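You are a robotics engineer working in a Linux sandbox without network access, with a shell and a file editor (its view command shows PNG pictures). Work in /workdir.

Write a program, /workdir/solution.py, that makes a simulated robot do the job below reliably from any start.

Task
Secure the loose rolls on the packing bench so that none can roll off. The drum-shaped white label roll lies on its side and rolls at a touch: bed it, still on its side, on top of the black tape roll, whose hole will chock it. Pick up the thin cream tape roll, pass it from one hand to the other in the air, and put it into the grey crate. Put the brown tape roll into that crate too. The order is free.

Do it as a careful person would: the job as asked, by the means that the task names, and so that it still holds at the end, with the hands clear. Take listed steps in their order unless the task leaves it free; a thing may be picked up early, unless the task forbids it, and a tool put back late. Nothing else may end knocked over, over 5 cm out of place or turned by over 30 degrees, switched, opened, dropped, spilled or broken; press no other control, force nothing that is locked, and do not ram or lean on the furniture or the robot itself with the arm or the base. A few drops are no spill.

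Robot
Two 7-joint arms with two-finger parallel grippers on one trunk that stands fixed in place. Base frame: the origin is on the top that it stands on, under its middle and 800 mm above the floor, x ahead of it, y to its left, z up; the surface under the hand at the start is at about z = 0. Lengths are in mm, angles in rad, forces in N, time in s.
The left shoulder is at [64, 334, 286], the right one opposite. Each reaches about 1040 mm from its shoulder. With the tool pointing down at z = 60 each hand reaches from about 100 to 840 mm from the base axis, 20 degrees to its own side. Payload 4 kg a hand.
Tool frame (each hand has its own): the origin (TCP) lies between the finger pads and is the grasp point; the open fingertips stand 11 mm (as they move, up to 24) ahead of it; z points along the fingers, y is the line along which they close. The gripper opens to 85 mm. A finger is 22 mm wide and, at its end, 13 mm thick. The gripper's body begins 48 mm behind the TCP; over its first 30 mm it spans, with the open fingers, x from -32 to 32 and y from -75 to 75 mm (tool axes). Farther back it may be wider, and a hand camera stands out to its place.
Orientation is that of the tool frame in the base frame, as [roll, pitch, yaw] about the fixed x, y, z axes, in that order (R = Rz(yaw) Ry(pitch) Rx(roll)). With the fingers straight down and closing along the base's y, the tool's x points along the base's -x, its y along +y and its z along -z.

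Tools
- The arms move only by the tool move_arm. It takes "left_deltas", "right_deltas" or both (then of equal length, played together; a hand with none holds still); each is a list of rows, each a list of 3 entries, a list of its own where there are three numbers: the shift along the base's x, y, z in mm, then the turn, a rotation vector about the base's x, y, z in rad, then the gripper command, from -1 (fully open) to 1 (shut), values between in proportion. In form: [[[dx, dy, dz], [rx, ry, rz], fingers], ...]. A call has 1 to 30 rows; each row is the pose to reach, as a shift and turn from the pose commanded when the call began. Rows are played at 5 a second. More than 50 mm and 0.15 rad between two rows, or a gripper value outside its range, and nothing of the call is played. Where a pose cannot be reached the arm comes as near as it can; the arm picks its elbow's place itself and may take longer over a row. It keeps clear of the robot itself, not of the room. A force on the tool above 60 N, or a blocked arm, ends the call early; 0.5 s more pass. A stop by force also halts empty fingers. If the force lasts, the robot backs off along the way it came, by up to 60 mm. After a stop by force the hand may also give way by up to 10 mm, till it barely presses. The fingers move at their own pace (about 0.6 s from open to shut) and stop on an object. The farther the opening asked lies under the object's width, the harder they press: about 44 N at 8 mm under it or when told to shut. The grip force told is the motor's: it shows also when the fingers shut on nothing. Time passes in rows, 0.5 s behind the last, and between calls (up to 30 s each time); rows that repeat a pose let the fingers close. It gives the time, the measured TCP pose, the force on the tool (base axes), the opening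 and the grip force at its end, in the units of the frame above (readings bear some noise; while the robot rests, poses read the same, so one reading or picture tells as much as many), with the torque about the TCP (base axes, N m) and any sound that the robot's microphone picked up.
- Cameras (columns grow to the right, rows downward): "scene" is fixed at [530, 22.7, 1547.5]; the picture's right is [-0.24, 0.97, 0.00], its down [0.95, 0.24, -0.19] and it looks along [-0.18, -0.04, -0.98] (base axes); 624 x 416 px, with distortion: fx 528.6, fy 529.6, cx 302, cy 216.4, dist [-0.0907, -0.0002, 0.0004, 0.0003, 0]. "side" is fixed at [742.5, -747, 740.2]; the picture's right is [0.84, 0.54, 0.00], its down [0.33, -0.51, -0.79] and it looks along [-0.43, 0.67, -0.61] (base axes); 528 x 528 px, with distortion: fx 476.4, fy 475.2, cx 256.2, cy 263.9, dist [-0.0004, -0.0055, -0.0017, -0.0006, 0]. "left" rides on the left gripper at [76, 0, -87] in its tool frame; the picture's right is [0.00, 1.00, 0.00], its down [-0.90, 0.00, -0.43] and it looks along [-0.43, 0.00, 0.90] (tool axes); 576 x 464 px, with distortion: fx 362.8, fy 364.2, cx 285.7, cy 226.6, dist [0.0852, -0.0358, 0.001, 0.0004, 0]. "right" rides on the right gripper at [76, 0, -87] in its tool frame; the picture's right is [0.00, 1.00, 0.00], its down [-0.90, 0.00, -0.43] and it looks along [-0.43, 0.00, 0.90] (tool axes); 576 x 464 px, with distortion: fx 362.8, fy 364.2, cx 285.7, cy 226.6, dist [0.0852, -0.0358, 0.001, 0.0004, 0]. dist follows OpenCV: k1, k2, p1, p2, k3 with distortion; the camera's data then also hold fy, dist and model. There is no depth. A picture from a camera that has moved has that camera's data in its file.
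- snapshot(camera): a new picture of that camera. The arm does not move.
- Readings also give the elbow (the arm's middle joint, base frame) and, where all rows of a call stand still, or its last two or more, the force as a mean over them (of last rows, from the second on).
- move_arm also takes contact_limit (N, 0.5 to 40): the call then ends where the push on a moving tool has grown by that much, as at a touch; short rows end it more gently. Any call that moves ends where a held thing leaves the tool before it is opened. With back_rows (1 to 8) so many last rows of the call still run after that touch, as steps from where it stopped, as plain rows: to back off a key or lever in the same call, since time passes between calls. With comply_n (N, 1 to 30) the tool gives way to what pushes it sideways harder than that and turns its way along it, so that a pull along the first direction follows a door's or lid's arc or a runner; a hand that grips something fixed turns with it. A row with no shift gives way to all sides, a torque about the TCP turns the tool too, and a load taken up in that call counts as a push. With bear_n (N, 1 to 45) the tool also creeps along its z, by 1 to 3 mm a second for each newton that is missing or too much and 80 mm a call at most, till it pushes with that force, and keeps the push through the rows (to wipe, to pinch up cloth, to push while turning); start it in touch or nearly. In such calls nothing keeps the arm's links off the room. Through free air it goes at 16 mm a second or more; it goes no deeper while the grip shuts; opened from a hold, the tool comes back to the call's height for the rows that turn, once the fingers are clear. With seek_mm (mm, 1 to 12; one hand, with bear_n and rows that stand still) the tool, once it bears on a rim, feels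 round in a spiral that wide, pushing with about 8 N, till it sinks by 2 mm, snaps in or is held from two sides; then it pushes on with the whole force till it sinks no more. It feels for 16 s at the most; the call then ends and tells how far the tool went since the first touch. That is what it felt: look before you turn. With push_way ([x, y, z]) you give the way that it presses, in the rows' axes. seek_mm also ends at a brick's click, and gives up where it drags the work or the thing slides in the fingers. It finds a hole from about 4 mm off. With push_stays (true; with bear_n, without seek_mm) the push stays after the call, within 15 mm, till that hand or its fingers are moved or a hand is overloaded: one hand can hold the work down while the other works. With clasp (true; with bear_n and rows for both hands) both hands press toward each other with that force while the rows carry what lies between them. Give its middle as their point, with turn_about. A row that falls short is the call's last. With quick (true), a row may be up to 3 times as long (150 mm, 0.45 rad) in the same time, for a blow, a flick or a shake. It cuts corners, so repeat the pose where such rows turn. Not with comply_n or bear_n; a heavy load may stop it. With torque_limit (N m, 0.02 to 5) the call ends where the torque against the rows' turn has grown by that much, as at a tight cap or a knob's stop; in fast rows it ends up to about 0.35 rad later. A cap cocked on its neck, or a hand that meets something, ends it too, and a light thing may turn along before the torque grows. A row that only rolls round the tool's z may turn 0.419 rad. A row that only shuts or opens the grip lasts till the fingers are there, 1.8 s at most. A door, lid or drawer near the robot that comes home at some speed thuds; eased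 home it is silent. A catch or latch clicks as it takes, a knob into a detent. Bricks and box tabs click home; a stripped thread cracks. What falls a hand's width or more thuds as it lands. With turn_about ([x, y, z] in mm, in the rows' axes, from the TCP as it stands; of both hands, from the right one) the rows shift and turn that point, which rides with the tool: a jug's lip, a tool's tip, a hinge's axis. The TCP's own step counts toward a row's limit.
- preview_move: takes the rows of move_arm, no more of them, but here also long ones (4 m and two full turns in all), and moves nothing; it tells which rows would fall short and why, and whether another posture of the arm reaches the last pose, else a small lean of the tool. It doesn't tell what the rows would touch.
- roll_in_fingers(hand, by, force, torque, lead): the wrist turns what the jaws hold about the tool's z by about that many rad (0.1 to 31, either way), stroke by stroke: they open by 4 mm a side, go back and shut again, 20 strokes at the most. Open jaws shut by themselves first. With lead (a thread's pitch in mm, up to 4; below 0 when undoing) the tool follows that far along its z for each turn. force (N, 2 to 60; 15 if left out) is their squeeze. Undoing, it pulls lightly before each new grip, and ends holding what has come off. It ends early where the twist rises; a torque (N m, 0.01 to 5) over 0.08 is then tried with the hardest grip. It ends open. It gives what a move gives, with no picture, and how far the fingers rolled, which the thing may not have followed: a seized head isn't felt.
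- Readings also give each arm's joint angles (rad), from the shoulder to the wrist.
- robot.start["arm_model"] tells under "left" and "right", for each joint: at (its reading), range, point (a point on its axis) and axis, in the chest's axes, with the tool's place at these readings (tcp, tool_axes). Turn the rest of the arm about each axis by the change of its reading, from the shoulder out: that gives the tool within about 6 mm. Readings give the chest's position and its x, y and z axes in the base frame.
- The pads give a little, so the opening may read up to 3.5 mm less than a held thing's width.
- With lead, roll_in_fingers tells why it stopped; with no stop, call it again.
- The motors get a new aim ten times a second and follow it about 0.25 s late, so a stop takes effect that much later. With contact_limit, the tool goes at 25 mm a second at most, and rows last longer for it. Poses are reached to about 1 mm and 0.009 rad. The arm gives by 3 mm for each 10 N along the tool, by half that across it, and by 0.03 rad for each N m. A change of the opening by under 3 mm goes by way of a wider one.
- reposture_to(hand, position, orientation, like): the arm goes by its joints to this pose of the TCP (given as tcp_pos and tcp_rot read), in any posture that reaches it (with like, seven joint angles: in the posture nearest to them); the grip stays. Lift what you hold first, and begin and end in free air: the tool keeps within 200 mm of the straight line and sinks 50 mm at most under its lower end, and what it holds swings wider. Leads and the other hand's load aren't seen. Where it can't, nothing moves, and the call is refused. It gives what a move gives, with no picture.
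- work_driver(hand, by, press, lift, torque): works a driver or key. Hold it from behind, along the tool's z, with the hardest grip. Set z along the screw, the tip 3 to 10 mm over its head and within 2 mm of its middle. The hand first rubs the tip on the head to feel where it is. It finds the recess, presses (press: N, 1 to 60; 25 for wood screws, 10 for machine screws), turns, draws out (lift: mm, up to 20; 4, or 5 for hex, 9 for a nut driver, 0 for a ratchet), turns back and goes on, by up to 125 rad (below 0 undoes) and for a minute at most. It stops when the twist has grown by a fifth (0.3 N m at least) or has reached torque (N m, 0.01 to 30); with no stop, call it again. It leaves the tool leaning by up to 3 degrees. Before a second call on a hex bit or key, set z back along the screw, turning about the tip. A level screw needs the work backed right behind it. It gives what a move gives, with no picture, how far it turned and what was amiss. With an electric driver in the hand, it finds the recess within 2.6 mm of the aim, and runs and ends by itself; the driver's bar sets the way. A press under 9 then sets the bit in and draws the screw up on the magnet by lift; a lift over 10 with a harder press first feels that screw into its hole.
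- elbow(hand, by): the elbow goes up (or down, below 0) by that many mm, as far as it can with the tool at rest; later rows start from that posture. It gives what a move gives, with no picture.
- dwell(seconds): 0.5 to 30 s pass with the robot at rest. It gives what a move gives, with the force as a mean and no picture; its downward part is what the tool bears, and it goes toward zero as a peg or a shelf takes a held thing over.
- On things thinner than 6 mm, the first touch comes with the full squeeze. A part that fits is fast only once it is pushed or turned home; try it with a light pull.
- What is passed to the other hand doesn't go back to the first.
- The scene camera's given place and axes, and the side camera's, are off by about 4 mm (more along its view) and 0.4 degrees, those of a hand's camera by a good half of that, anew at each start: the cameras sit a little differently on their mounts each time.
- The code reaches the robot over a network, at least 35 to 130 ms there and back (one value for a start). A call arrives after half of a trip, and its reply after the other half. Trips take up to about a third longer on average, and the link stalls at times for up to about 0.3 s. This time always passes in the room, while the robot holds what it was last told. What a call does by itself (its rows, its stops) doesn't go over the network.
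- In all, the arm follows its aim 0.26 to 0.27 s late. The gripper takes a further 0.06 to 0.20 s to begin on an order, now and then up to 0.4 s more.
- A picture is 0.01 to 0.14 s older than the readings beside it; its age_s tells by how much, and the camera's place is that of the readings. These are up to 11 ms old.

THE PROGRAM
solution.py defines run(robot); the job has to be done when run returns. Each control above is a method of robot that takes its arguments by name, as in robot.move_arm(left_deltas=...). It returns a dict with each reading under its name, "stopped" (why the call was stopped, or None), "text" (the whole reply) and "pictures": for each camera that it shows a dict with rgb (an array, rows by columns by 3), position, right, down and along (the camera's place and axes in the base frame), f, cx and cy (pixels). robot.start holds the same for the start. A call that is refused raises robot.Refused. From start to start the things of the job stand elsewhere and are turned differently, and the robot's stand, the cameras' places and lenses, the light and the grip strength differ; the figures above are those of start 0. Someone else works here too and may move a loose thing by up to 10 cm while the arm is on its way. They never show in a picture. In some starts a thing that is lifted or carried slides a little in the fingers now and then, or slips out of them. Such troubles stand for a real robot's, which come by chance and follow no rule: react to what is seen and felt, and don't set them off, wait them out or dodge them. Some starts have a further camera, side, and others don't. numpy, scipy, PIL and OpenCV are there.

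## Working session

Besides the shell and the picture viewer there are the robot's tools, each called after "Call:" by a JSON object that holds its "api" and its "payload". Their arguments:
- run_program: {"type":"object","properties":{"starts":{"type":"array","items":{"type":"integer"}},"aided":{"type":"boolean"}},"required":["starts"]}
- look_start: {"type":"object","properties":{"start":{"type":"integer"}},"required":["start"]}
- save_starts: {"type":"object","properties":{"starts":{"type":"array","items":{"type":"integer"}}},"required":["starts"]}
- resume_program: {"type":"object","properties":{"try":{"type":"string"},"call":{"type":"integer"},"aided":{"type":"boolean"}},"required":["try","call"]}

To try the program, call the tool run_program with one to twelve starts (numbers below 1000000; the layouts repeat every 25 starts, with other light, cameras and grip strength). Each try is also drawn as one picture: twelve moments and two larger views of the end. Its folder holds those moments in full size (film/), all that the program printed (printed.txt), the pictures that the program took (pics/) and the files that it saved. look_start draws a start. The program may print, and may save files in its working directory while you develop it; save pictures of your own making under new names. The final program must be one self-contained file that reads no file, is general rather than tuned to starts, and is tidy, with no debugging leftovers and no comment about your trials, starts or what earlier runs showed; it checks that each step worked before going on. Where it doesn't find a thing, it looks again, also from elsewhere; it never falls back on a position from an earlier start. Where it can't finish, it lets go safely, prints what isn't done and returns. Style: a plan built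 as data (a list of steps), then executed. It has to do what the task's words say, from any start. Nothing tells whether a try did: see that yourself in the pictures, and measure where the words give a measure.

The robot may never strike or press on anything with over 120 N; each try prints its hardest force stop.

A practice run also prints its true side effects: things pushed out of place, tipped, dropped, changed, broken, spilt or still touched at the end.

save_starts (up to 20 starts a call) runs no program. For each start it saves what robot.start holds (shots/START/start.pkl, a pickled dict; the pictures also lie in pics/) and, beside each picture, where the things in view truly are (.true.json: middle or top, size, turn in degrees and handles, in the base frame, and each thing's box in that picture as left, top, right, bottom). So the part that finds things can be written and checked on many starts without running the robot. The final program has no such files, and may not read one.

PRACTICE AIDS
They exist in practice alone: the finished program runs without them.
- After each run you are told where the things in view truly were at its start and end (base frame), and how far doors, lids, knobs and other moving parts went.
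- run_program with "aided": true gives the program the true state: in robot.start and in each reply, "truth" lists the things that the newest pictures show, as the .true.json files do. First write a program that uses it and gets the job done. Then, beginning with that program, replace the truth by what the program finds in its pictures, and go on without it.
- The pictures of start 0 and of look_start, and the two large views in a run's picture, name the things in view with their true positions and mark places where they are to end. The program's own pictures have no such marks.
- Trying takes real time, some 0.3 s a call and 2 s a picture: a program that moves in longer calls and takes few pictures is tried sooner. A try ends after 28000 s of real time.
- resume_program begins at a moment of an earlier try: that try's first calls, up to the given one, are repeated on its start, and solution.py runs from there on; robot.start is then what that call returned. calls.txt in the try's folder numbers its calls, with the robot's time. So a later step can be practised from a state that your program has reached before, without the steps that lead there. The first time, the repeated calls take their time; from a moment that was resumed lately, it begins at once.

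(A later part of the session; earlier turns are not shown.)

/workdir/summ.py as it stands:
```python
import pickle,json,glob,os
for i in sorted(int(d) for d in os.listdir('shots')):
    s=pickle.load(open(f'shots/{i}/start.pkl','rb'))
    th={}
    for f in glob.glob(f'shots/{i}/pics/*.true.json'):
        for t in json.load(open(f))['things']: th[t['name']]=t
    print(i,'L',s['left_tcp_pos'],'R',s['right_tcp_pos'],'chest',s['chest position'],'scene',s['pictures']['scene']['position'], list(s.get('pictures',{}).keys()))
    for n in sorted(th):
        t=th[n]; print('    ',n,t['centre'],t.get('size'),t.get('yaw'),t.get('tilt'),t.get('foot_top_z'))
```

View /workdir/pics/m0.png

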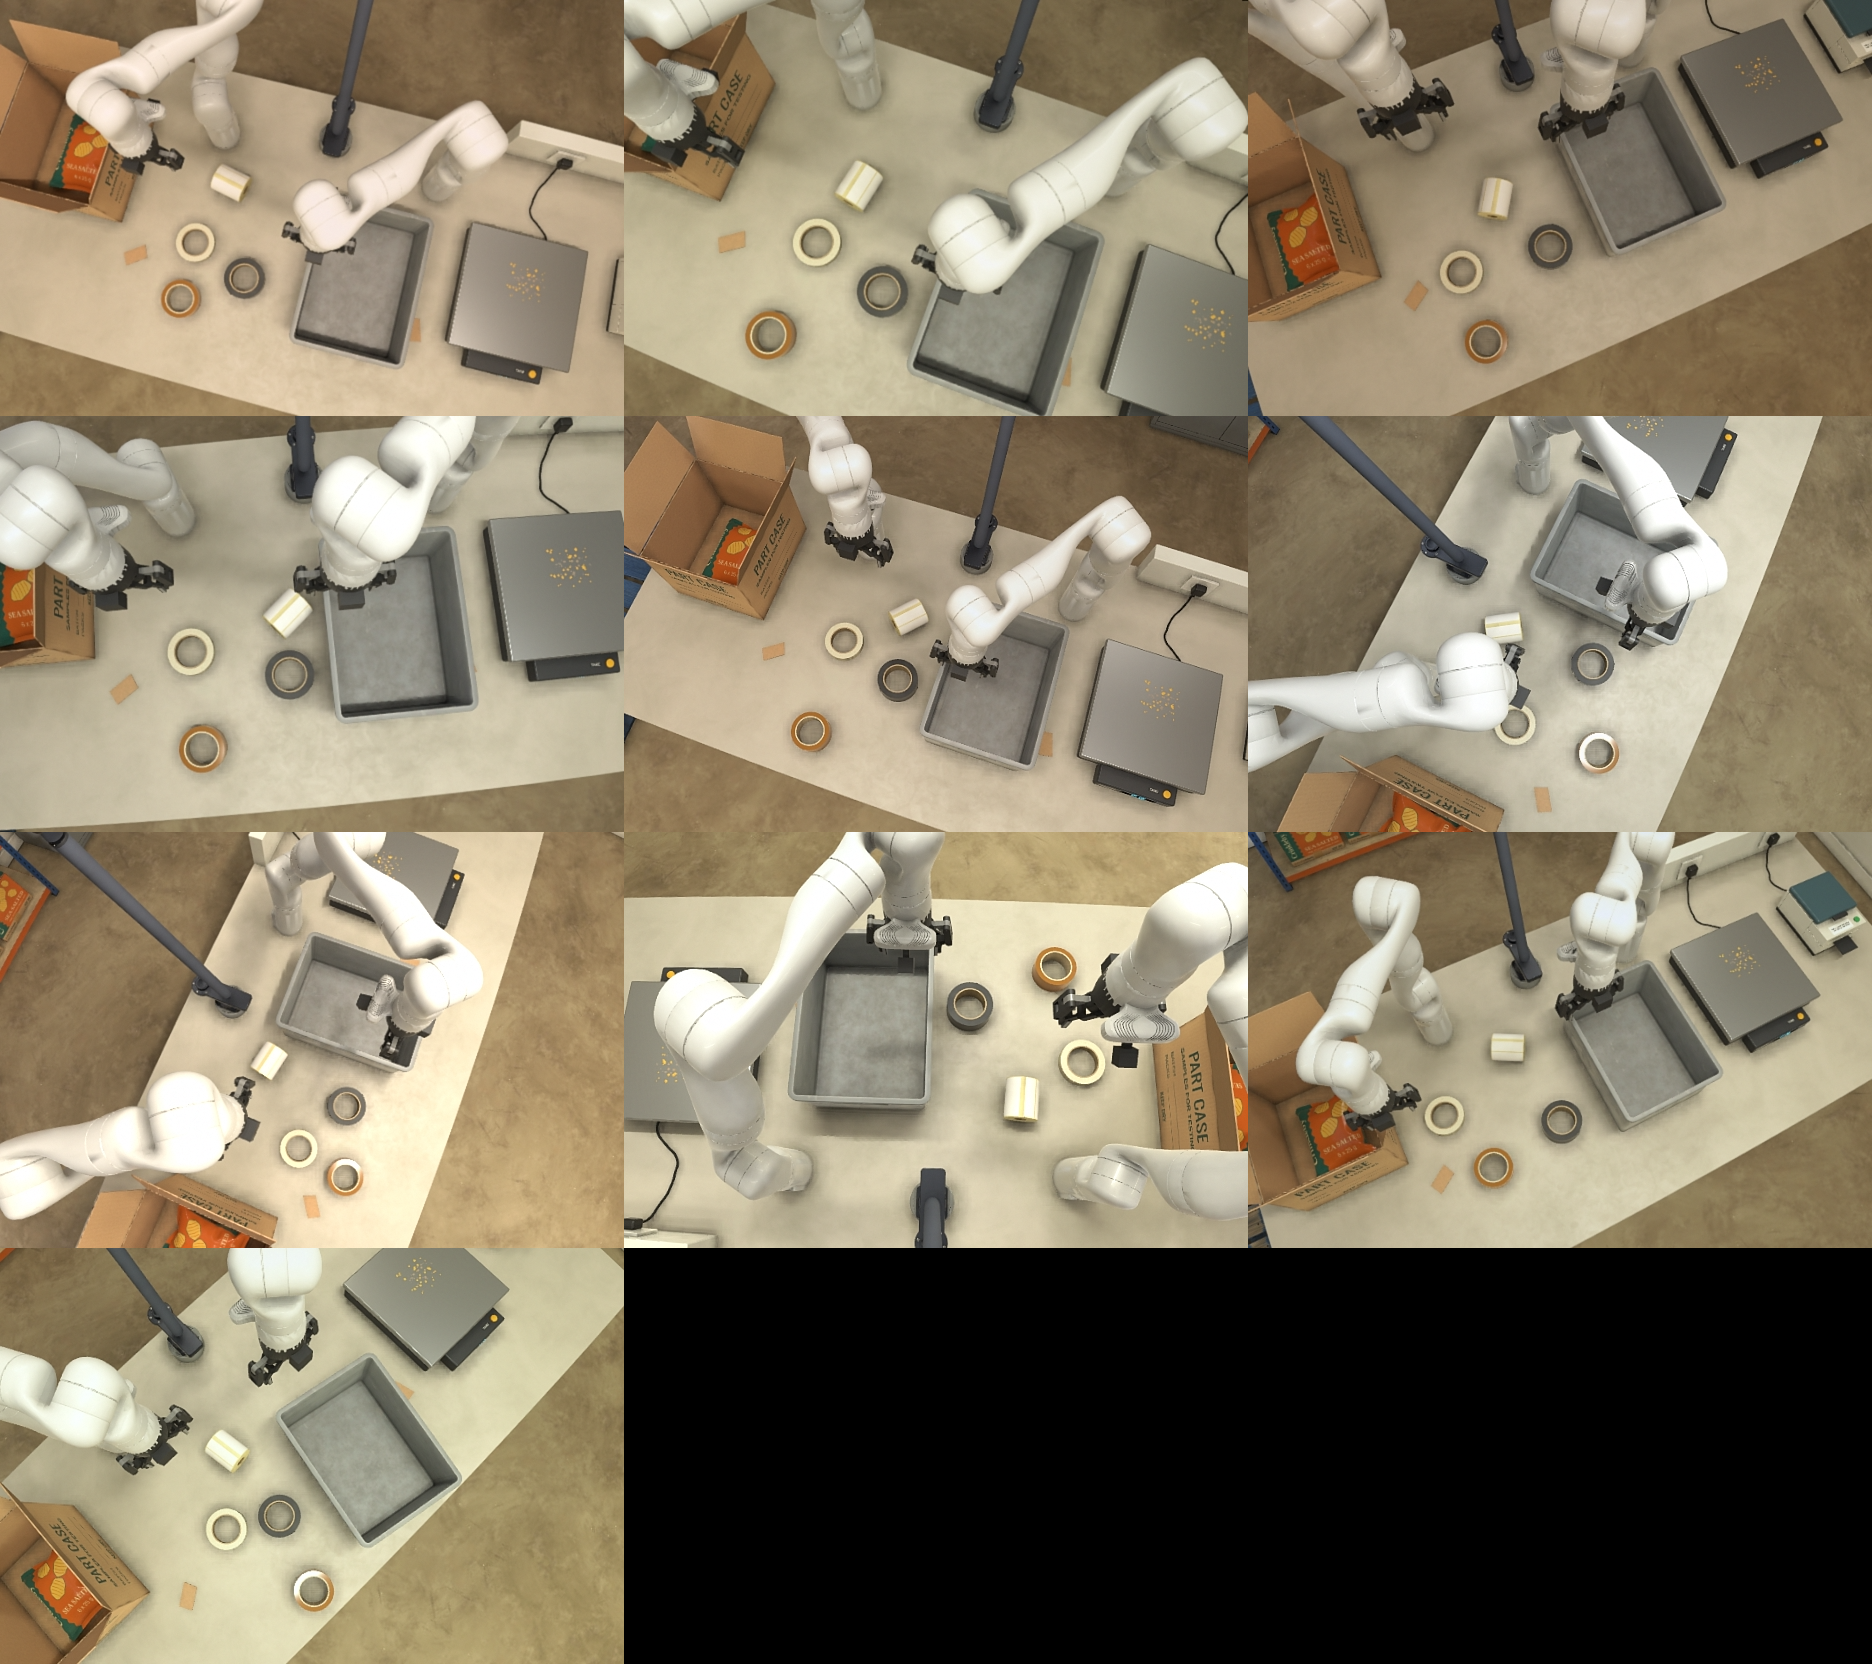

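View /workdir/pics/m1.png

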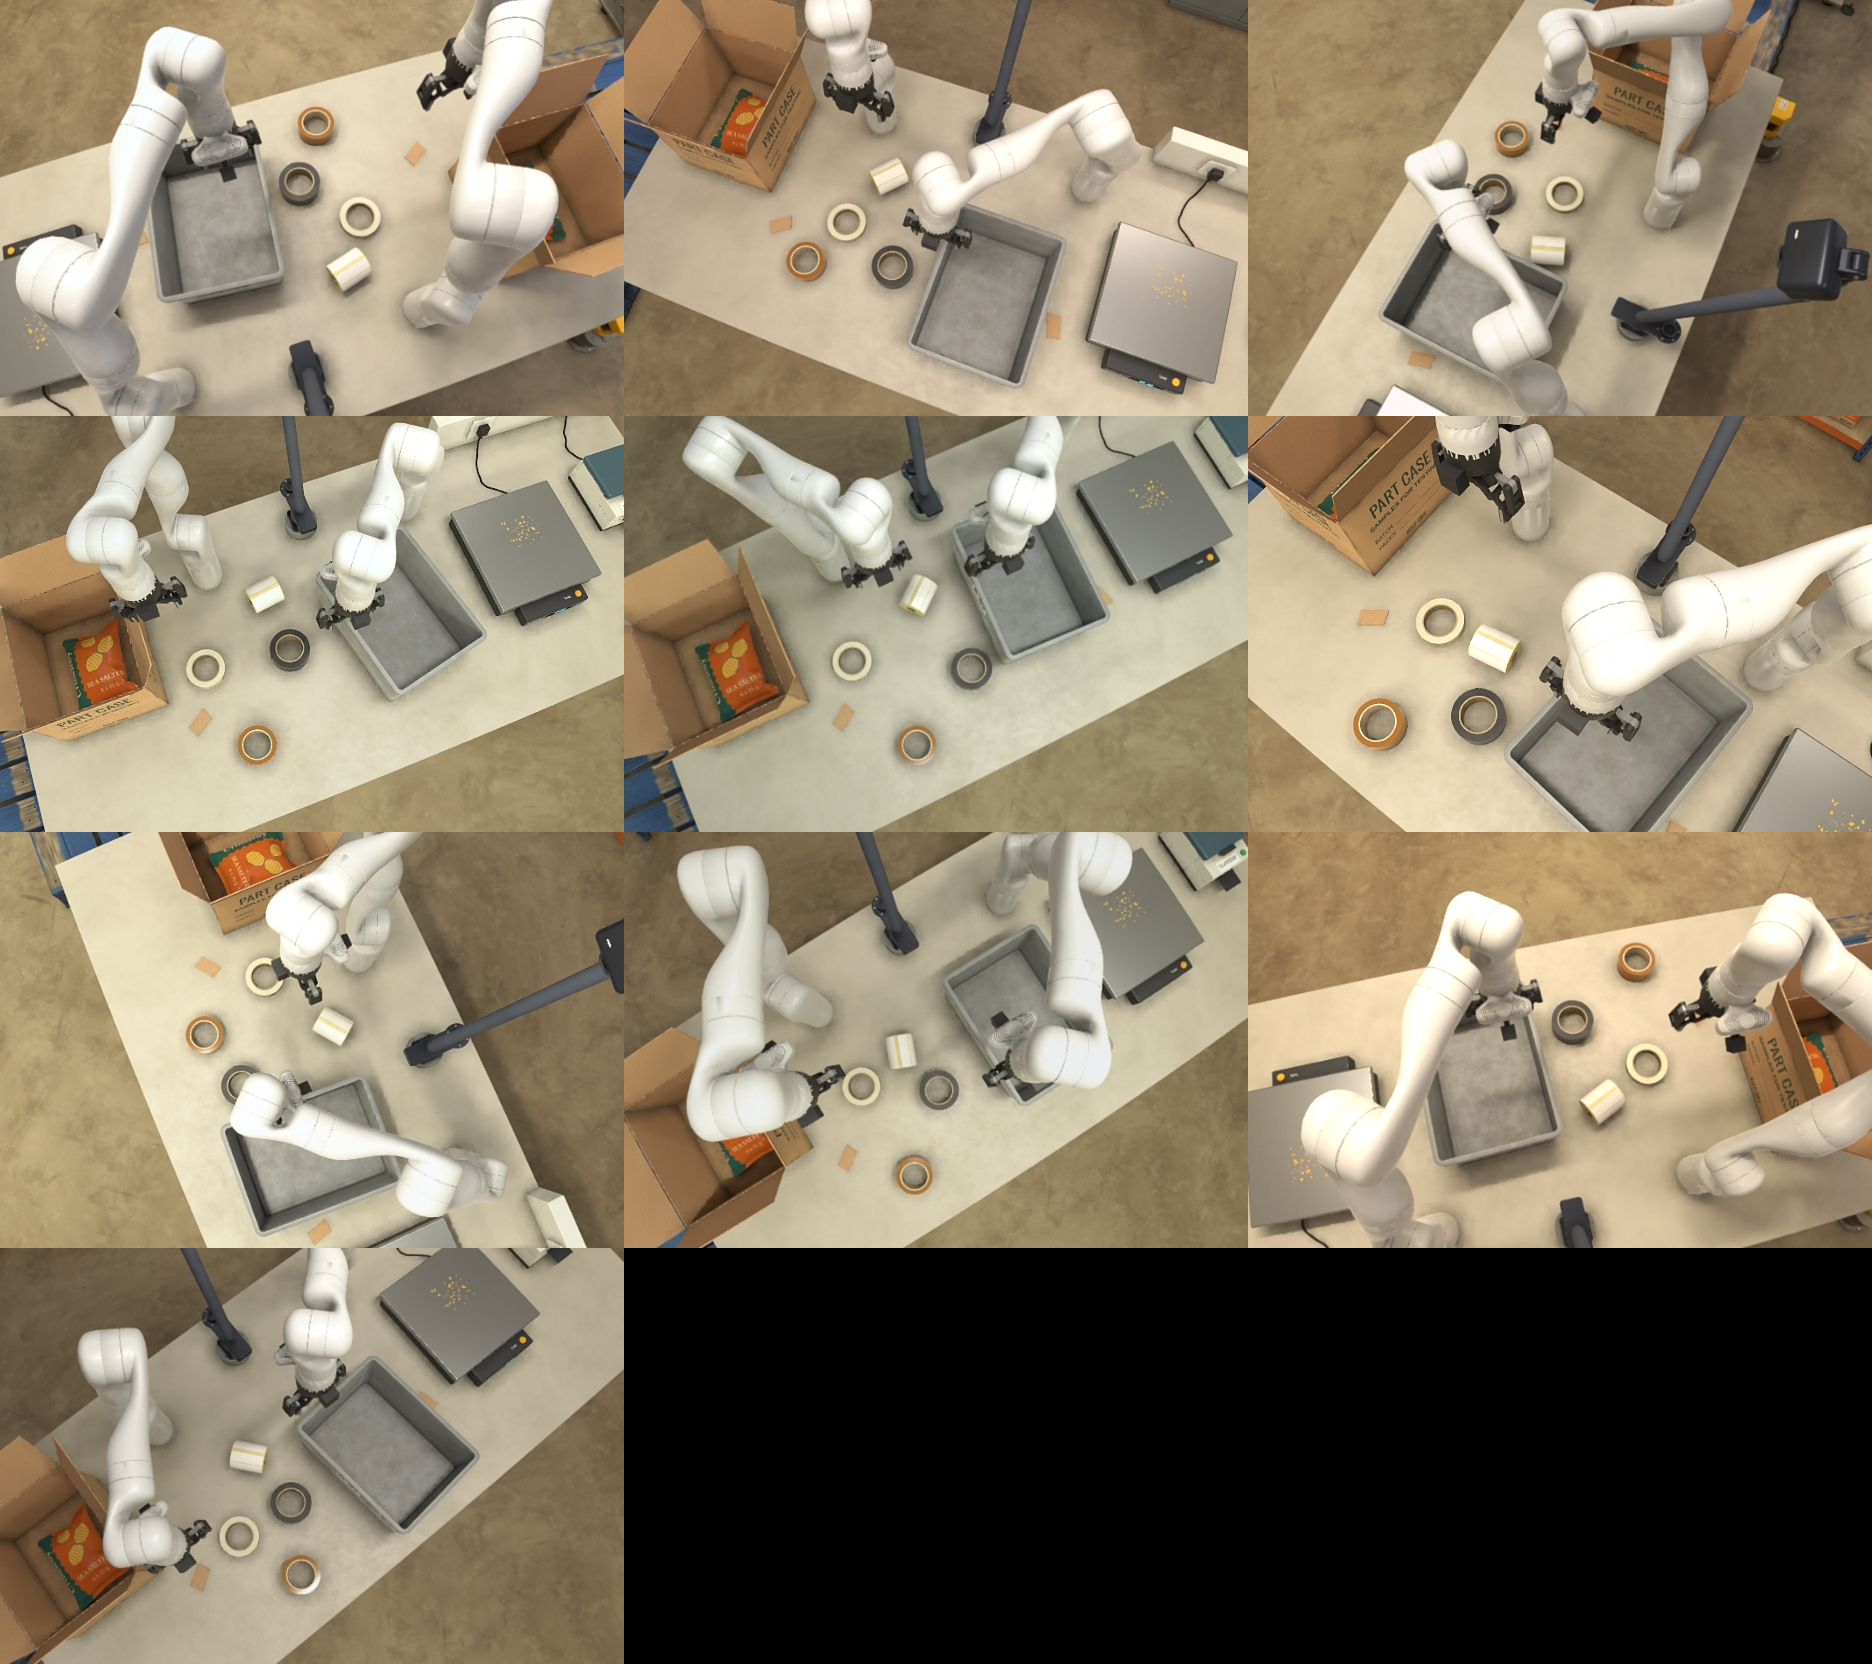

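Call:
{"api": "save_starts", "payload": {"starts": [20,21,22,23,24,25,26,27,28,29,30,31,32,33,34,35,36,37,38,39]}}

```text
shots/20: start.pkl, pics/000_scene.true.json, pics/000_right.true.json, pics/000_left.true.json, pics/000_side.true.json
shots/21: start.pkl, pics/000_scene.true.json, pics/000_right.true.json, pics/000_left.true.json, pics/000_side.true.json
shots/22: start.pkl, pics/000_scene.true.json, pics/000_right.true.json, pics/000_left.true.json, pics/000_side.true.json
shots/23: start.pkl, pics/000_scene.true.json, pics/000_right.true.json, pics/000_left.true.json, pics/000_side.true.json
shots/24: start.pkl, pics/000_scene.true.json, pics/000_right.true.json, pics/000_left.true.json, pics/000_side.true.json
shots/25: start.pkl, pics/000_scene.true.json, pics/000_right.true.json, pics/000_left.true.json, pics/000_side.true.json
shots/26: start.pkl, pics/000_scene.true.json, pics/000_right.true.json, pics/000_left.true.json, pics/000_side.true.json
shots/27: start.pkl, pics/000_scene.true.json, pics/000_right.true.json, pics/000_left.true.json, pics/000_side.true.json
shots/28: start.pkl, pics/000_scene.true.json, pics/000_right.true.json, pics/000_left.true.json, pics/000_side.true.json
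shots/29: start.pkl, pics/000_scene.true.json, pics/000_right.true.json, pics/000_left.true.json, pics/000_side.true.json
shots/30: start.pkl, pics/000_scene.true.json, pics/000_right.true.json, pics/000_left.true.json, pics/000_side.true.json
shots/31: start.pkl, pics/000_scene.true.json, pics/000_right.true.json, pics/000_left.true.json, pics/000_side.true.json
shots/32: start.pkl, pics/000_scene.true.json, pics/000_right.true.json, pics/000_left.true.json, pics/000_side.true.json
shots/33: start.pkl, pics/000_scene.true.json, pics/000_right.true.json, pics/000_left.true.json, pics/000_side.true.json
shots/34: start.pkl, pics/000_scene.true.json, pics/000_right.true.json, pics/000_left.true.json, pics/000_side.true.json
shots/35: start.pkl, pics/000_scene.true.json, pics/000_right.true.json, pics/000_left.true.json, pics/000_side.true.json
shots/36: start.pkl, pics/000_scene.true.json, pics/000_right.true.json, pics/000_left.true.json, pics/000_side.true.json
shots/37: start.pkl, pics/000_scene.true.json, pics/000_right.true.json, pics/000_left.true.json, pics/000_side.true.json
shots/38: start.pkl, pics/000_scene.true.json, pics/000_right.true.json, pics/000_left.true.json, pics/000_side.true.json
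shots/39: start.pkl, pics/000_scene.true.json, pics/000_right.true.json, pics/000_left.true.json, pics/000_side.true.json
```

```bash
cd /workdir; python3 summ.py | grep -v flap | sed -n '/^20 /,/^28 /p'; python3 summ.py | grep -E '^[0-9]' | grep -v side | wc -l; python3 -c "
from PIL import Image
W=Image.new('RGB',(576*3,464*3))
for j in range(9):
    im=Image.open(f'shots/{j+1}/pics/000_right.png'); W.paste(im,((j%3)*576,(j//3)*464))
W.save(f'pics/m0.png')
"
```

```text
20 L [458.5, 37.3, 371.1] R [318.6, -331.7, 438.3] chest [-0.0, -0.1, 286.0] scene [ 505.6   49.  1211.6] ['scene', 'right', 'left', 'side']
     duct tape [430.0, -144.0, 24.0] [115.0, 115.0, 48.0] 74.0 0 [0.0, 48.0]
     label roll [198.0, -79.0, 40.0] [94.0, 80.0, 80.0] 80.0 3 [-2.0, 82.0]
     masking tape [317.0, -357.0, 13.0] [112.0, 112.0, 25.0] -43.0 0 [0.0, 25.0]
     parcel tape roll [520.0, -371.0, 24.0] [106.0, 106.0, 48.0] -50.0 0 [0.0, 48.0]
     weighing tote [400.0, 160.0, 90.0] [400.0, 300.0, 180.0] -180.0 0 [0.0, 180.0]
21 L [459.8, 4.9, 405.5] R [333.6, -316.2, 425.8] chest [0.1, 0.0, 285.9] scene [ 654.6 -116.9 1184. ] ['scene', 'right', 'left', 'side']
     duct tape [539.0, -216.0, 24.0] [115.0, 115.0, 48.0] -93.0 0 [0.0, 48.0]
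     label roll [275.0, -118.0, 40.0] [94.0, 80.0, 80.0] 163.0 3 [-2.0, 82.0]
     masking tape [303.0, -254.0, 13.0] [112.0, 112.0, 25.0] -22.0 0 [0.0, 25.0]
     parcel tape roll [581.0, -383.0, 24.0] [106.0, 106.0, 48.0] 172.0 0 [0.0, 48.0]
     weighing tote [400.0, 160.0, 90.0] [400.0, 300.0, 180.0] -180.0 0 [0.0, 180.0]
22 L [459.9, 5.3, 413.6] R [311.0, -338.4, 403.5] chest [-0.0, -0.1, 285.6] scene [ 680.4  -61.4 1120.5] ['scene', 'right', 'left', 'side']
     duct tape [511.0, -129.0, 24.0] [115.0, 115.0, 48.0] 173.0 0 [0.0, 48.0]
     label roll [230.0, -237.0, 40.0] [94.0, 80.0, 80.0] 98.0 3 [-2.0, 82.0]
     masking tape [318.0, -414.0, 13.0] [112.0, 112.0, 25.0] 72.0 0 [0.0, 25.0]
     parcel tape roll [536.0, -351.0, 24.0] [106.0, 106.0, 48.0] 168.0 0 [0.0, 48.0]
     weighing tote [400.0, 160.0, 90.0] [400.0, 300.0, 180.0] -180.0 0 [0.0, 180.0]
23 L [458.6, 33.4, 371.1] R [348.2, -417.1, 456.5] chest [0.0, 0.1, 285.9] scene [ 237.2 -187.4 1242.3] ['scene', 'right', 'left', 'side']
     duct tape [532.0, -160.0, 24.0] [115.0, 115.0, 48.0] 48.0 0 [0.0, 48.0]
     label roll [214.0, -190.0, 40.0] [94.0, 80.0, 80.0] 105.0 3 [-2.0, 82.0]
     masking tape [363.0, -262.0, 13.0] [112.0, 112.0, 25.0] 81.0 0 [0.0, 25.0]
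     parcel tape roll [605.0, -367.0, 24.0] [106.0, 106.0, 48.0] 81.0 0 [0.0, 48.0]
     weighing tote [400.0, 128.0, 90.0] [400.0, 300.0, 180.0] -172.0 0 [0.0, 180.0]
24 L [375.6, -20.2, 458.7] R [367.5, -400.0, 424.1] chest [-0.2, -0.0, 285.6] scene [ 680.8  -30.  1208. ] ['scene', 'right', 'left', 'side']
     cardboard offcut [480.0, -487.0, 2.0] [75.0, 44.0, 3.0] 130.0 0 [0.0, 3.0]
     duct tape [510.0, -299.0, 24.0] [115.0, 115.0, 48.0] 78.0 0 [0.0, 48.0]
     label roll [231.0, -264.0, 40.0] [94.0, 80.0, 80.0] -81.0 3 [-2.0, 82.0]
     masking tape [350.0, -320.0, 13.0] [112.0, 112.0, 25.0] 90.0 0 [0.0, 25.0]
     parcel tape roll [667.0, -315.0, 24.0] [106.0, 106.0, 48.0] 58.0 0 [0.0, 48.0]
     weighing tote [400.0, 160.0, 90.0] [400.0, 300.0, 180.0] -180.0 0 [0.0, 180.0]
25 L [457.9, -41.9, 371.2] R [367.7, -400.0, 448.3] chest [0.1, 0.1, 285.9] scene [ 288.7 -315.1 1178.7] ['scene', 'right', 'left', 'side']
     duct tape [467.0, -153.0, 24.0] [115.0, 115.0, 48.0] 63.0 0 [0.0, 48.0]
     label roll [209.0, -263.0, 40.0] [94.0, 80.0, 80.0] 78.0 3 [-2.0, 82.0]
     masking tape [402.0, -321.0, 13.0] [112.0, 112.0, 25.0] 152.0 0 [0.0, 25.0]
     parcel tape roll [568.0, -314.0, 24.0] [106.0, 106.0, 48.0] -173.0 0 [0.0, 48.0]
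     weighing tote [400.0, 160.0, 90.0] [400.0, 300.0, 180.0] -180.0 0 [0.0, 180.0]
26 L [457.7, 44.6, 370.9] R [349.4, -298.9, 397.0] chest [0.1, 0.1, 285.7] scene [ 683.5   11.9 1206.8] ['scene', 'right', 'left', 'side']
     duct tape [514.0, -98.0, 24.0] [115.0, 115.0, 48.0] 111.0 0 [0.0, 48.0]
     label roll [302.0, -241.0, 40.0] [94.0, 80.0, 80.0] -10.0 3 [-2.0, 82.0]
     masking tape [460.0, -287.0, 13.0] [112.0, 112.0, 25.0] -35.0 0 [0.0, 25.0]
     parcel tape roll [695.0, -302.0, 24.0] [106.0, 106.0, 48.0] 153.0 0 [0.0, 48.0]
     weighing tote [450.0, 160.0, 90.0] [400.0, 300.0, 180.0] -180.0 0 [0.0, 180.0]
27 L [456.9, 50.7, 399.2] R [289.5, -240.5, 449.0] chest [0.0, 0.1, 285.8] scene [ 287.6 -117.  1228.6] ['scene', 'right', 'left', 'side']
     duct tape [502.0, -109.0, 24.0] [115.0, 115.0, 48.0] -117.0 0 [0.0, 48.0]
     label roll [329.0, -194.0, 40.0] [94.0, 80.0, 80.0] 148.0 3 [-2.0, 82.0]
     masking tape [471.0, -349.0, 13.0] [112.0, 112.0, 25.0] -97.0 0 [0.0, 25.0]
     parcel tape roll [661.0, -352.0, 24.0] [106.0, 106.0, 48.0] -108.0 0 [0.0, 48.0]
     weighing tote [400.0, 160.0, 90.0] [400.0, 300.0, 180.0] -180.0 0 [0.0, 180.0]
28 L [456.1, 57.5, 414.8] R [285.1, -245.6, 484.6] chest [0.2, -0.0, 285.8] scene [ 140.1   21.7 1162.9] ['scene', 'right', 'left', 'side']
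0
```

View /workdir/pics/m0.png

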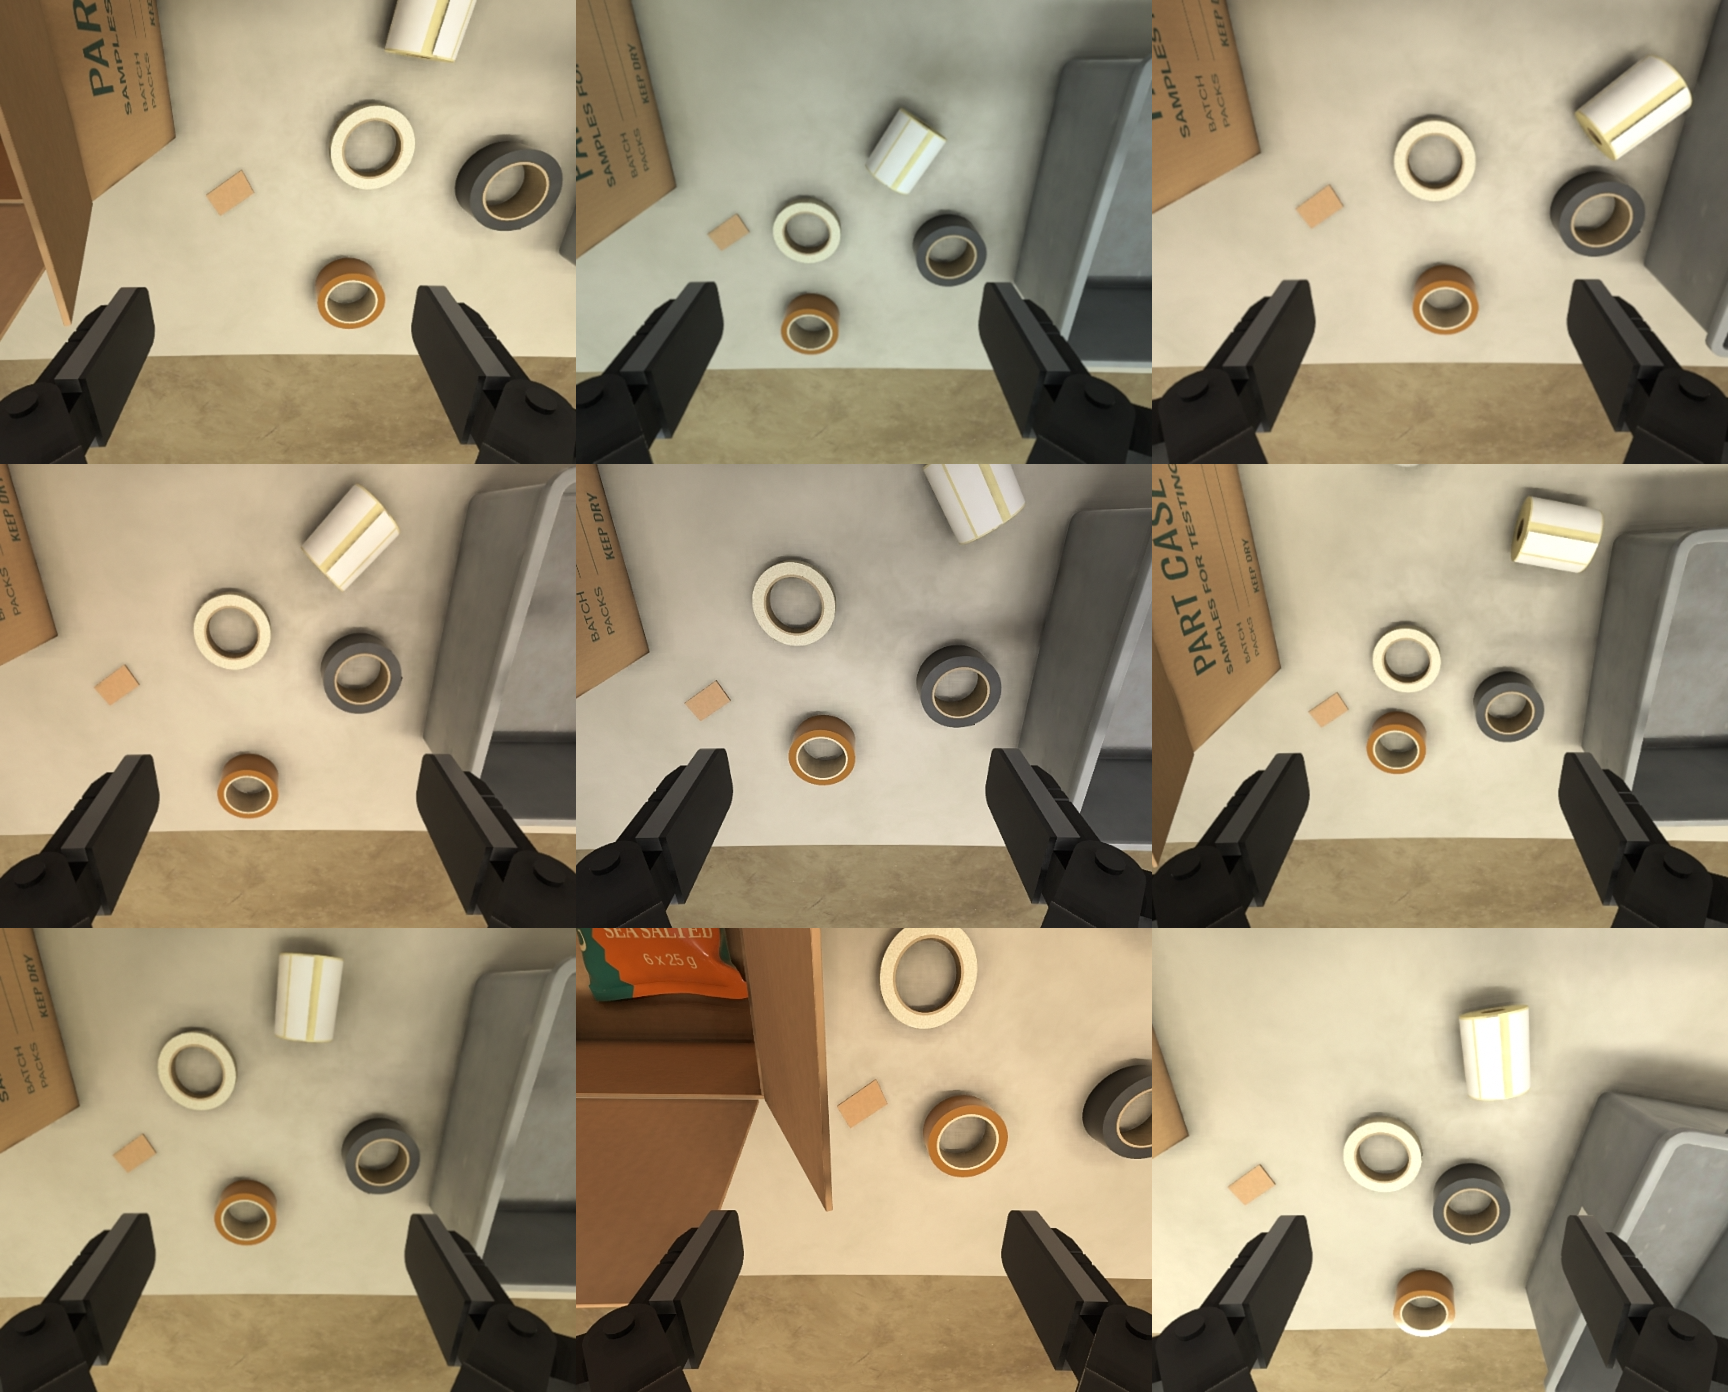

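```bash
mkdir -p /workdir/dev && cd /workdir && cat > dev/base.py <<'E'
import numpy as np, pickle, time
from scipy.spatial.transform import Rotation as Rot
np.set_printoptions(precision=2, suppress=True, linewidth=160)
DOWN=np.diag([-1.,1.,-1.])
def rz(a): return Rot.from_rotvec([0,0,a]).as_matrix()
def rx(a): return Rot.from_rotvec([a,0,0]).as_matrix()
def ry(a): return Rot.from_rotvec([0,a,0]).as_matrix()
def cmd(w): return float(np.clip(1-2*w/85,-1,1))
class B:
    def __init__(s,robot):
        s.r=robot; s.last=robot.start; s.g={'left':-1.,'right':-1.}; s.n=0; s.truth={}; s.note(robot.start)
    def note(s,rep):
        if 'left_tcp_pos' in rep: s.last=rep
        t=rep.get('truth')
        if t:
            for x in (t['things'] if isinstance(t,dict) else t): s.truth[x['name']]=x
    def pose(s,h): return np.array(s.last[h+'_tcp_pos'],float), Rot.from_euler('xyz',s.last[h+'_tcp_rot']).as_matrix()
    def rows(s,h,p,R,n):
        p0,R0=s.pose(h); d=np.array(p)-p0; w=Rot.from_matrix(R@R0.T).as_rotvec()
        return [[list(map(float,d*k/n)),list(map(float,w*k/n)),s.g[h]] for k in range(1,n+1)]
    def go(s,tag='',step=40,turn=0.13,grip=None,**kw):
        tg={h:kw.pop(h) for h in('left','right') if h in kw}
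        n=1
        for h,(p,R) in tg.items():
            p0,R0=s.pose(h)
            if grip is not None: s.g[h]=cmd(grip)
            n=max(n,int(np.ceil(np.linalg.norm(np.array(p)-p0)/step)),int(np.ceil(Rot.from_matrix(R@R0.T).magnitude()/turn)))
        n=min(n,30)
        rep=s.r.move_arm(**{h+'_deltas':s.rows(h,p,R,n) for h,(p,R) in tg.items()},**kw); s.note(rep)
        for h,(p,R) in tg.items():
            p0,R0=s.pose(h)
            print(tag,h,'t',rep['clock'],'at',p0,'err',p0-p,Rot.from_matrix(R0@R.T).as_rotvec()*57.3,'open',rep[h+'_opening'],'gf',rep[h+'_grasp_force'],'F',rep[h+'_contact_force'],'q',rep[h+'_joint angles'],'stop',rep['stopped'],list(rep.get('pictures',{})))
        return rep
    def grip(s,h,w,n=1):
        s.g[h]=cmd(w); rep=s.r.move_arm(**{h+'_deltas':[[[0,0,0],[0,0,0],s.g[h]]]*n}); s.note(rep)
        print('grip',h,w,'t',rep['clock'],'open',rep[h+'_opening'],'gf',rep[h+'_grasp_force'],'F',rep[h+'_contact_force'],'T',rep[h+'_ft_torque'],rep['stopped']); return rep
    def snap(s,cam,tag=''):
        rep=s.r.snapshot(camera=cam); s.note(rep); s.n+=1
        pickle.dump({k:v for k,v in rep.items()},open(f'snap{s.n:03d}_{cam}_{tag}.pkl','wb')); return rep
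    def c(s,n): return np.array(s.truth[n]['centre'],float)
E
cat > dev/e1.py <<'E'
def run(robot):
    b=B(robot)
    print(list(robot.start.keys())); print(robot.start.get('truth'))
    c=b.c('masking tape')
    R=rz(0.0)@DOWN
    rep=robot.preview_move(right_deltas=b.rows('right',[1300,0,100],R,5)); print(rep)
    rep=robot.preview_move(right_deltas=b.rows('right',[400,-300,300],R,5)); print(rep)
    rep=b.go('hover',right=(c+[0,0,170],R)); print(rep['text']); print(list(rep))
    rep=b.snap('right','cream'); print(rep['text']); print(list(rep))
    g=c+47*R[:,1]; g[2]=27
    b.go('pre',right=(g+[0,0,60],R),grip=46)
    b.snap('right','pre')
    b.go('down',right=(g,R),contact_limit=8)
    b.grip('right',0)
    b.go('lift',right=(g+[0,0,300],R))
    b.snap('right','held')
    H=np.array([470,60,340.])
    RR=rx(np.pi/2)@DOWN; RL=rx(-np.pi/2)@DOWN
    b.go('lpre',left=([470,260,380],DOWN),grip=46)
    b.go('lpre',left=(H+[0,130,-47],RL),grip=46)
    b.go('rturn',right=([470,-150,387],RR))
    b.go('rho',right=(H+[0,-14,47],RR))
    b.snap('left','ho');b.snap('right','ho');b.snap('side','ho');b.snap('scene','ho')
    print(b.truth['masking tape'])
    c=b.c('masking tape')
    b.go('lin',left=(c+[0,50,-47],RL))
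    b.snap('left','ho2')
    b.go('lin',left=(c+[0,13,-47],RL),contact_limit=6)
    b.grip('left',0); print(b.last['text'])
    b.snap('side','both')
    b.grip('right',44)
    p,_=b.pose('right'); b.go('rback',right=(p+[0,-100,0],RR))
    b.snap('left','got')
    b.go('rdown',right=([470,-250,350],DOWN),grip=85)
    t=b.c('weighing tote')
    b.go('lturn',left=([t[0]-80,t[1]+30,330],DOWN))
    b.snap('left','crate')
    b.go('llow',left=([t[0]-80,t[1]+30,60],DOWN))
    rep=b.go('llow',left=([t[0]-80,t[1]+30,15],DOWN),contact_limit=4); print(rep['text'])
    b.grip('left',40)
    b.go('lup',left=([t[0]-80,t[1]+30,330],DOWN))
    b.go('lpark',left=([t[0]-50,t[1]+200,400],DOWN),grip=85)
    # brown
    c=b.c('parcel tape roll')
    b.go('hover',right=(c+[0,0,170],R)); b.snap('right','brown')
    g=c+45*R[:,1]; g[2]=40
    b.go('pre',right=(g+[0,0,60],R),grip=46)
    b.go('down',right=(g,R),contact_limit=8)
    b.grip('right',0)
    b.go('lift',right=(g+[0,0,230],R))
    b.snap('right','heldb')
    b.go('over',right=([t[0]+80,t[1]+30,270],R))
    b.snap('right','crateb')
    b.go('low',right=([t[0]+80,t[1]+30,70],R))
    b.go('low',right=([t[0]+80,t[1]+30,30],R),contact_limit=4)
    b.grip('right',40)
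    b.go('up',right=([t[0]+80,t[1]+30,300],R))
    b.snap('right','crate2')
    # label
    c=b.c('label roll'); yaw=np.radians(b.truth['label roll']['yaw']%180)
    R=rz(yaw)@DOWN
    b.go('hover',right=(c+[0,0,260],R),grip=85)
    b.go('hover',right=(c+[0,0,130],R)); b.snap('right','label')
    b.go('pre',right=(c+[0,0,60],R));b.go('pre',right=(c+[0,0,60],R)); b.snap('right','label2')
    b.go('down',right=(c+[0,0,-2],R),contact_limit=4)
    b.snap('right','label3')
    b.grip('right',0)
    b.go('lift',right=(c+[0,0,90],R)); b.snap('right','label4')
    d=b.c('duct tape'); R=rz(np.pi/2)@DOWN
    b.go('over',right=([d[0],d[1],130],R)); b.snap('right','over')
    b.go('down',right=([d[0],d[1],70],R),contact_limit=3)
    b.snap('side','down')
    b.grip('right',85)
    p,_=b.pose('right')
    b.go('up',right=(p+[0,0,60],R),step=10)
    b.snap('right','after');b.snap('side','after'); print(b.truth['label roll'],b.truth['duct tape'])
    b.go('up',right=(p+[0,0,200],R))
    robot.dwell(seconds=20)
    b.snap('right','after');b.snap('side','after'); print(b.truth['label roll'],b.truth['duct tape'])
E
cat dev/base.py dev/e1.py > solution.py
```

```text
(no output)
```

Call:
{"api": "run_program", "payload": {"starts": [0], "aided": true}}

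```text
start 0: the program ran to its end; ended at 108 s after 71 calls; force stops 0; side effects: none; picture: runs/003_start0/film.png
truly, at the start (base frame, mm): label roll middle [209.0, -263.0, 40.0], turned 78.0 degrees; duct tape middle [467.0, -153.0, 24.0], turned 63.0 degrees; masking tape middle [402.0, -321.0, 13.0], turned 152.0 degrees; weighing tote middle [400.0, 160.0, 90.0], turned -180.0 degrees; parcel tape roll middle [568.0, -314.0, 24.0], turned -173.0 degrees; right box flap middle [230.0, -528.0, 319.0], turned to 112.0 degrees (shut 0.0, open 110.0); front box flap middle [424.0, -710.0, 316.0], turned to 108.0 degrees (shut 0.0, open 110.0)
truly, at the end (base frame, mm): label roll middle [209.0, -263.0, 40.0], turned 78.0 degrees; duct tape middle [466.0, -157.0, 24.0], turned 64.0 degrees; masking tape middle [321.0, 144.0, 17.0], turned -152.0 degrees; weighing tote middle [400.0, 160.0, 90.0], turned -180.0 degrees; parcel tape roll middle [584.0, -58.0, 24.0], turned -76.0 degrees; cardboard offcut middle [487.0, 351.0, 2.0], turned -160.0 degrees; cardboard offcut middle [480.0, -487.0, 2.0], turned 130.0 degrees; parcel scale middle [355.0, 610.0, 39.0], turned 90.0 degrees; right box flap middle [230.0, -528.0, 319.0], turned to 112.0 degrees (shut 0.0, open 110.0)
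truly, parts that move: right box flap turns from 0 (shut) to 110 (open) degrees: 112 at the start, 112 to 112 on the way, 112 at the end; front box flap turns from 0 (shut) to 110 (open) degrees: 108 at the start, 108 to 108 on the way, 108 at the end
6, -0.5, -1.2] q [-1.018, -0.604, -0.658, 2.136, -0.358, 1.51, -1.304] stop None []
hover right t 69.8 at [ 210.9 -262.9  169.4] err [ 1.9  0.1 -0.6] [0.19 0.35 0.07] open 85.1 gf 0.0 F [-1.0, 0.3, 0.9] q [-1.225, -0.496, -1.068, 2.47, -0.522, 1.0, -1.262] stop None []
pre right t 70.8 at [ 209.8 -262.9  144.7] err [ 0.8  0.1 44.7] [-0.27  0.09  0.13] open 85.1 gf 0.2 F [0.5, 0.0, -1.2] q [-1.311, -0.452, -1.229, 2.529, -0.565, 0.859, -1.269] stop None []
pre right t 71.9 at [ 210.8 -262.7  143.7] err [ 1.8  0.3 43.7] [-0.21  0.14 -0.1 ] open 85.1 gf 0.0 F [0.0, -0.5, -0.1] q [-1.227, -0.304, -1.29, 2.529, -0.431, 0.75, -1.508] stop None []
down right t 73.2 at [ 210.6 -262.5  142.5] err [  1.6   0.5 104.5] [-0.18  0.25 -0.1 ] open 85.1 gf 0.1 F [-0.5, -0.9, 0.1] q [-1.169, -0.215, -1.323, 2.531, -0.323, 0.695, -1.679] stop None []
grip right 0 t 75.0 open 0.2 gf 35.6 F [0.2, 0.8, -0.3] T [0.0, 0.01, 0.03] None
lift right t 75.9 at [ 210.8 -262.7  141.5] err [ 1.8  0.3 11.5] [-0.18  0.25 -0.1 ] open 0.2 gf 35.3 F [0.2, 0.5, -0.3] q [-1.119, -0.136, -1.346, 2.532, -0.216, 0.654, -1.834] stop None []
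over right t 78.8 at [ 466.  -154.8  131.2] err [0.  2.2 1.2] [-0.11  0.09 -0.01] open 0.2 gf 35.5 F [-0.2, 0.0, -0.2] q [-2.178, -0.7, -2.182, 1.763, -0.658, 1.038, -1.332] stop None []
down right t 82.0 at [ 465.3 -158.4   69.7] err [-0.7 -1.4 -0.3] [ 0.    0.21 -0.01] open 0.2 gf 35.1 F [0.4, -0.1, -0.2] q [-2.236, -0.794, -2.264, 1.829, -0.773, 0.906, -1.232] stop None []
grip right 85 t 83.6 open 85.0 gf 0.0 F [-0.7, 0.0, -0.1] T [-0.01, 0.0, -0.01] None
up right t 85.5 at [ 465.9 -157.6  129.8] err [ 0.7  0.5 -0.2] [ 0.23 -0.44 -0.01] open 85.0 gf 0.1 F [0.3, -0.2, 0.8] q [-2.178, -0.696, -2.178, 1.78, -0.668, 1.021, -1.312] stop None []
{'name': 'label roll', 'centre': [209.0, -263.0, 40.0], 'size': [94.0, 80.0, 80.0], 'yaw': 78.0, 'tilt': 3, 'foot_top_z': [-2.0, 82.0]} {'name': 'duct tape', 'centre': [466.0, -157.0, 24.0], 'size': [115.0, 115.0, 48.0], 'yaw': 64.0, 'tilt': 0, 'foot_top_z': [0.0, 48.0]}
up right t 87.5 at [ 464.4 -159.4  270.9] err [-0.8 -1.3  0.9] [-0.23  0.03 -0.07] open 85.0 gf 0.1 F [-0.3, 0.1, 0.1] q [-2.105, -0.529, -2.051, 1.532, -0.471, 1.37, -1.478] stop None []
{'name': 'label roll', 'centre': [209.0, -263.0, 40.0], 'size': [94.0, 80.0, 80.0], 'yaw': 78.0, 'tilt': 3, 'foot_top_z': [-2.0, 82.0]} {'name': 'duct tape', 'centre': [466.0, -157.0, 24.0], 'size': [115.0, 115.0, 48.0], 'yaw': 64.0, 'tilt': 0, 'foot_top_z': [0.0, 48.0]}
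```

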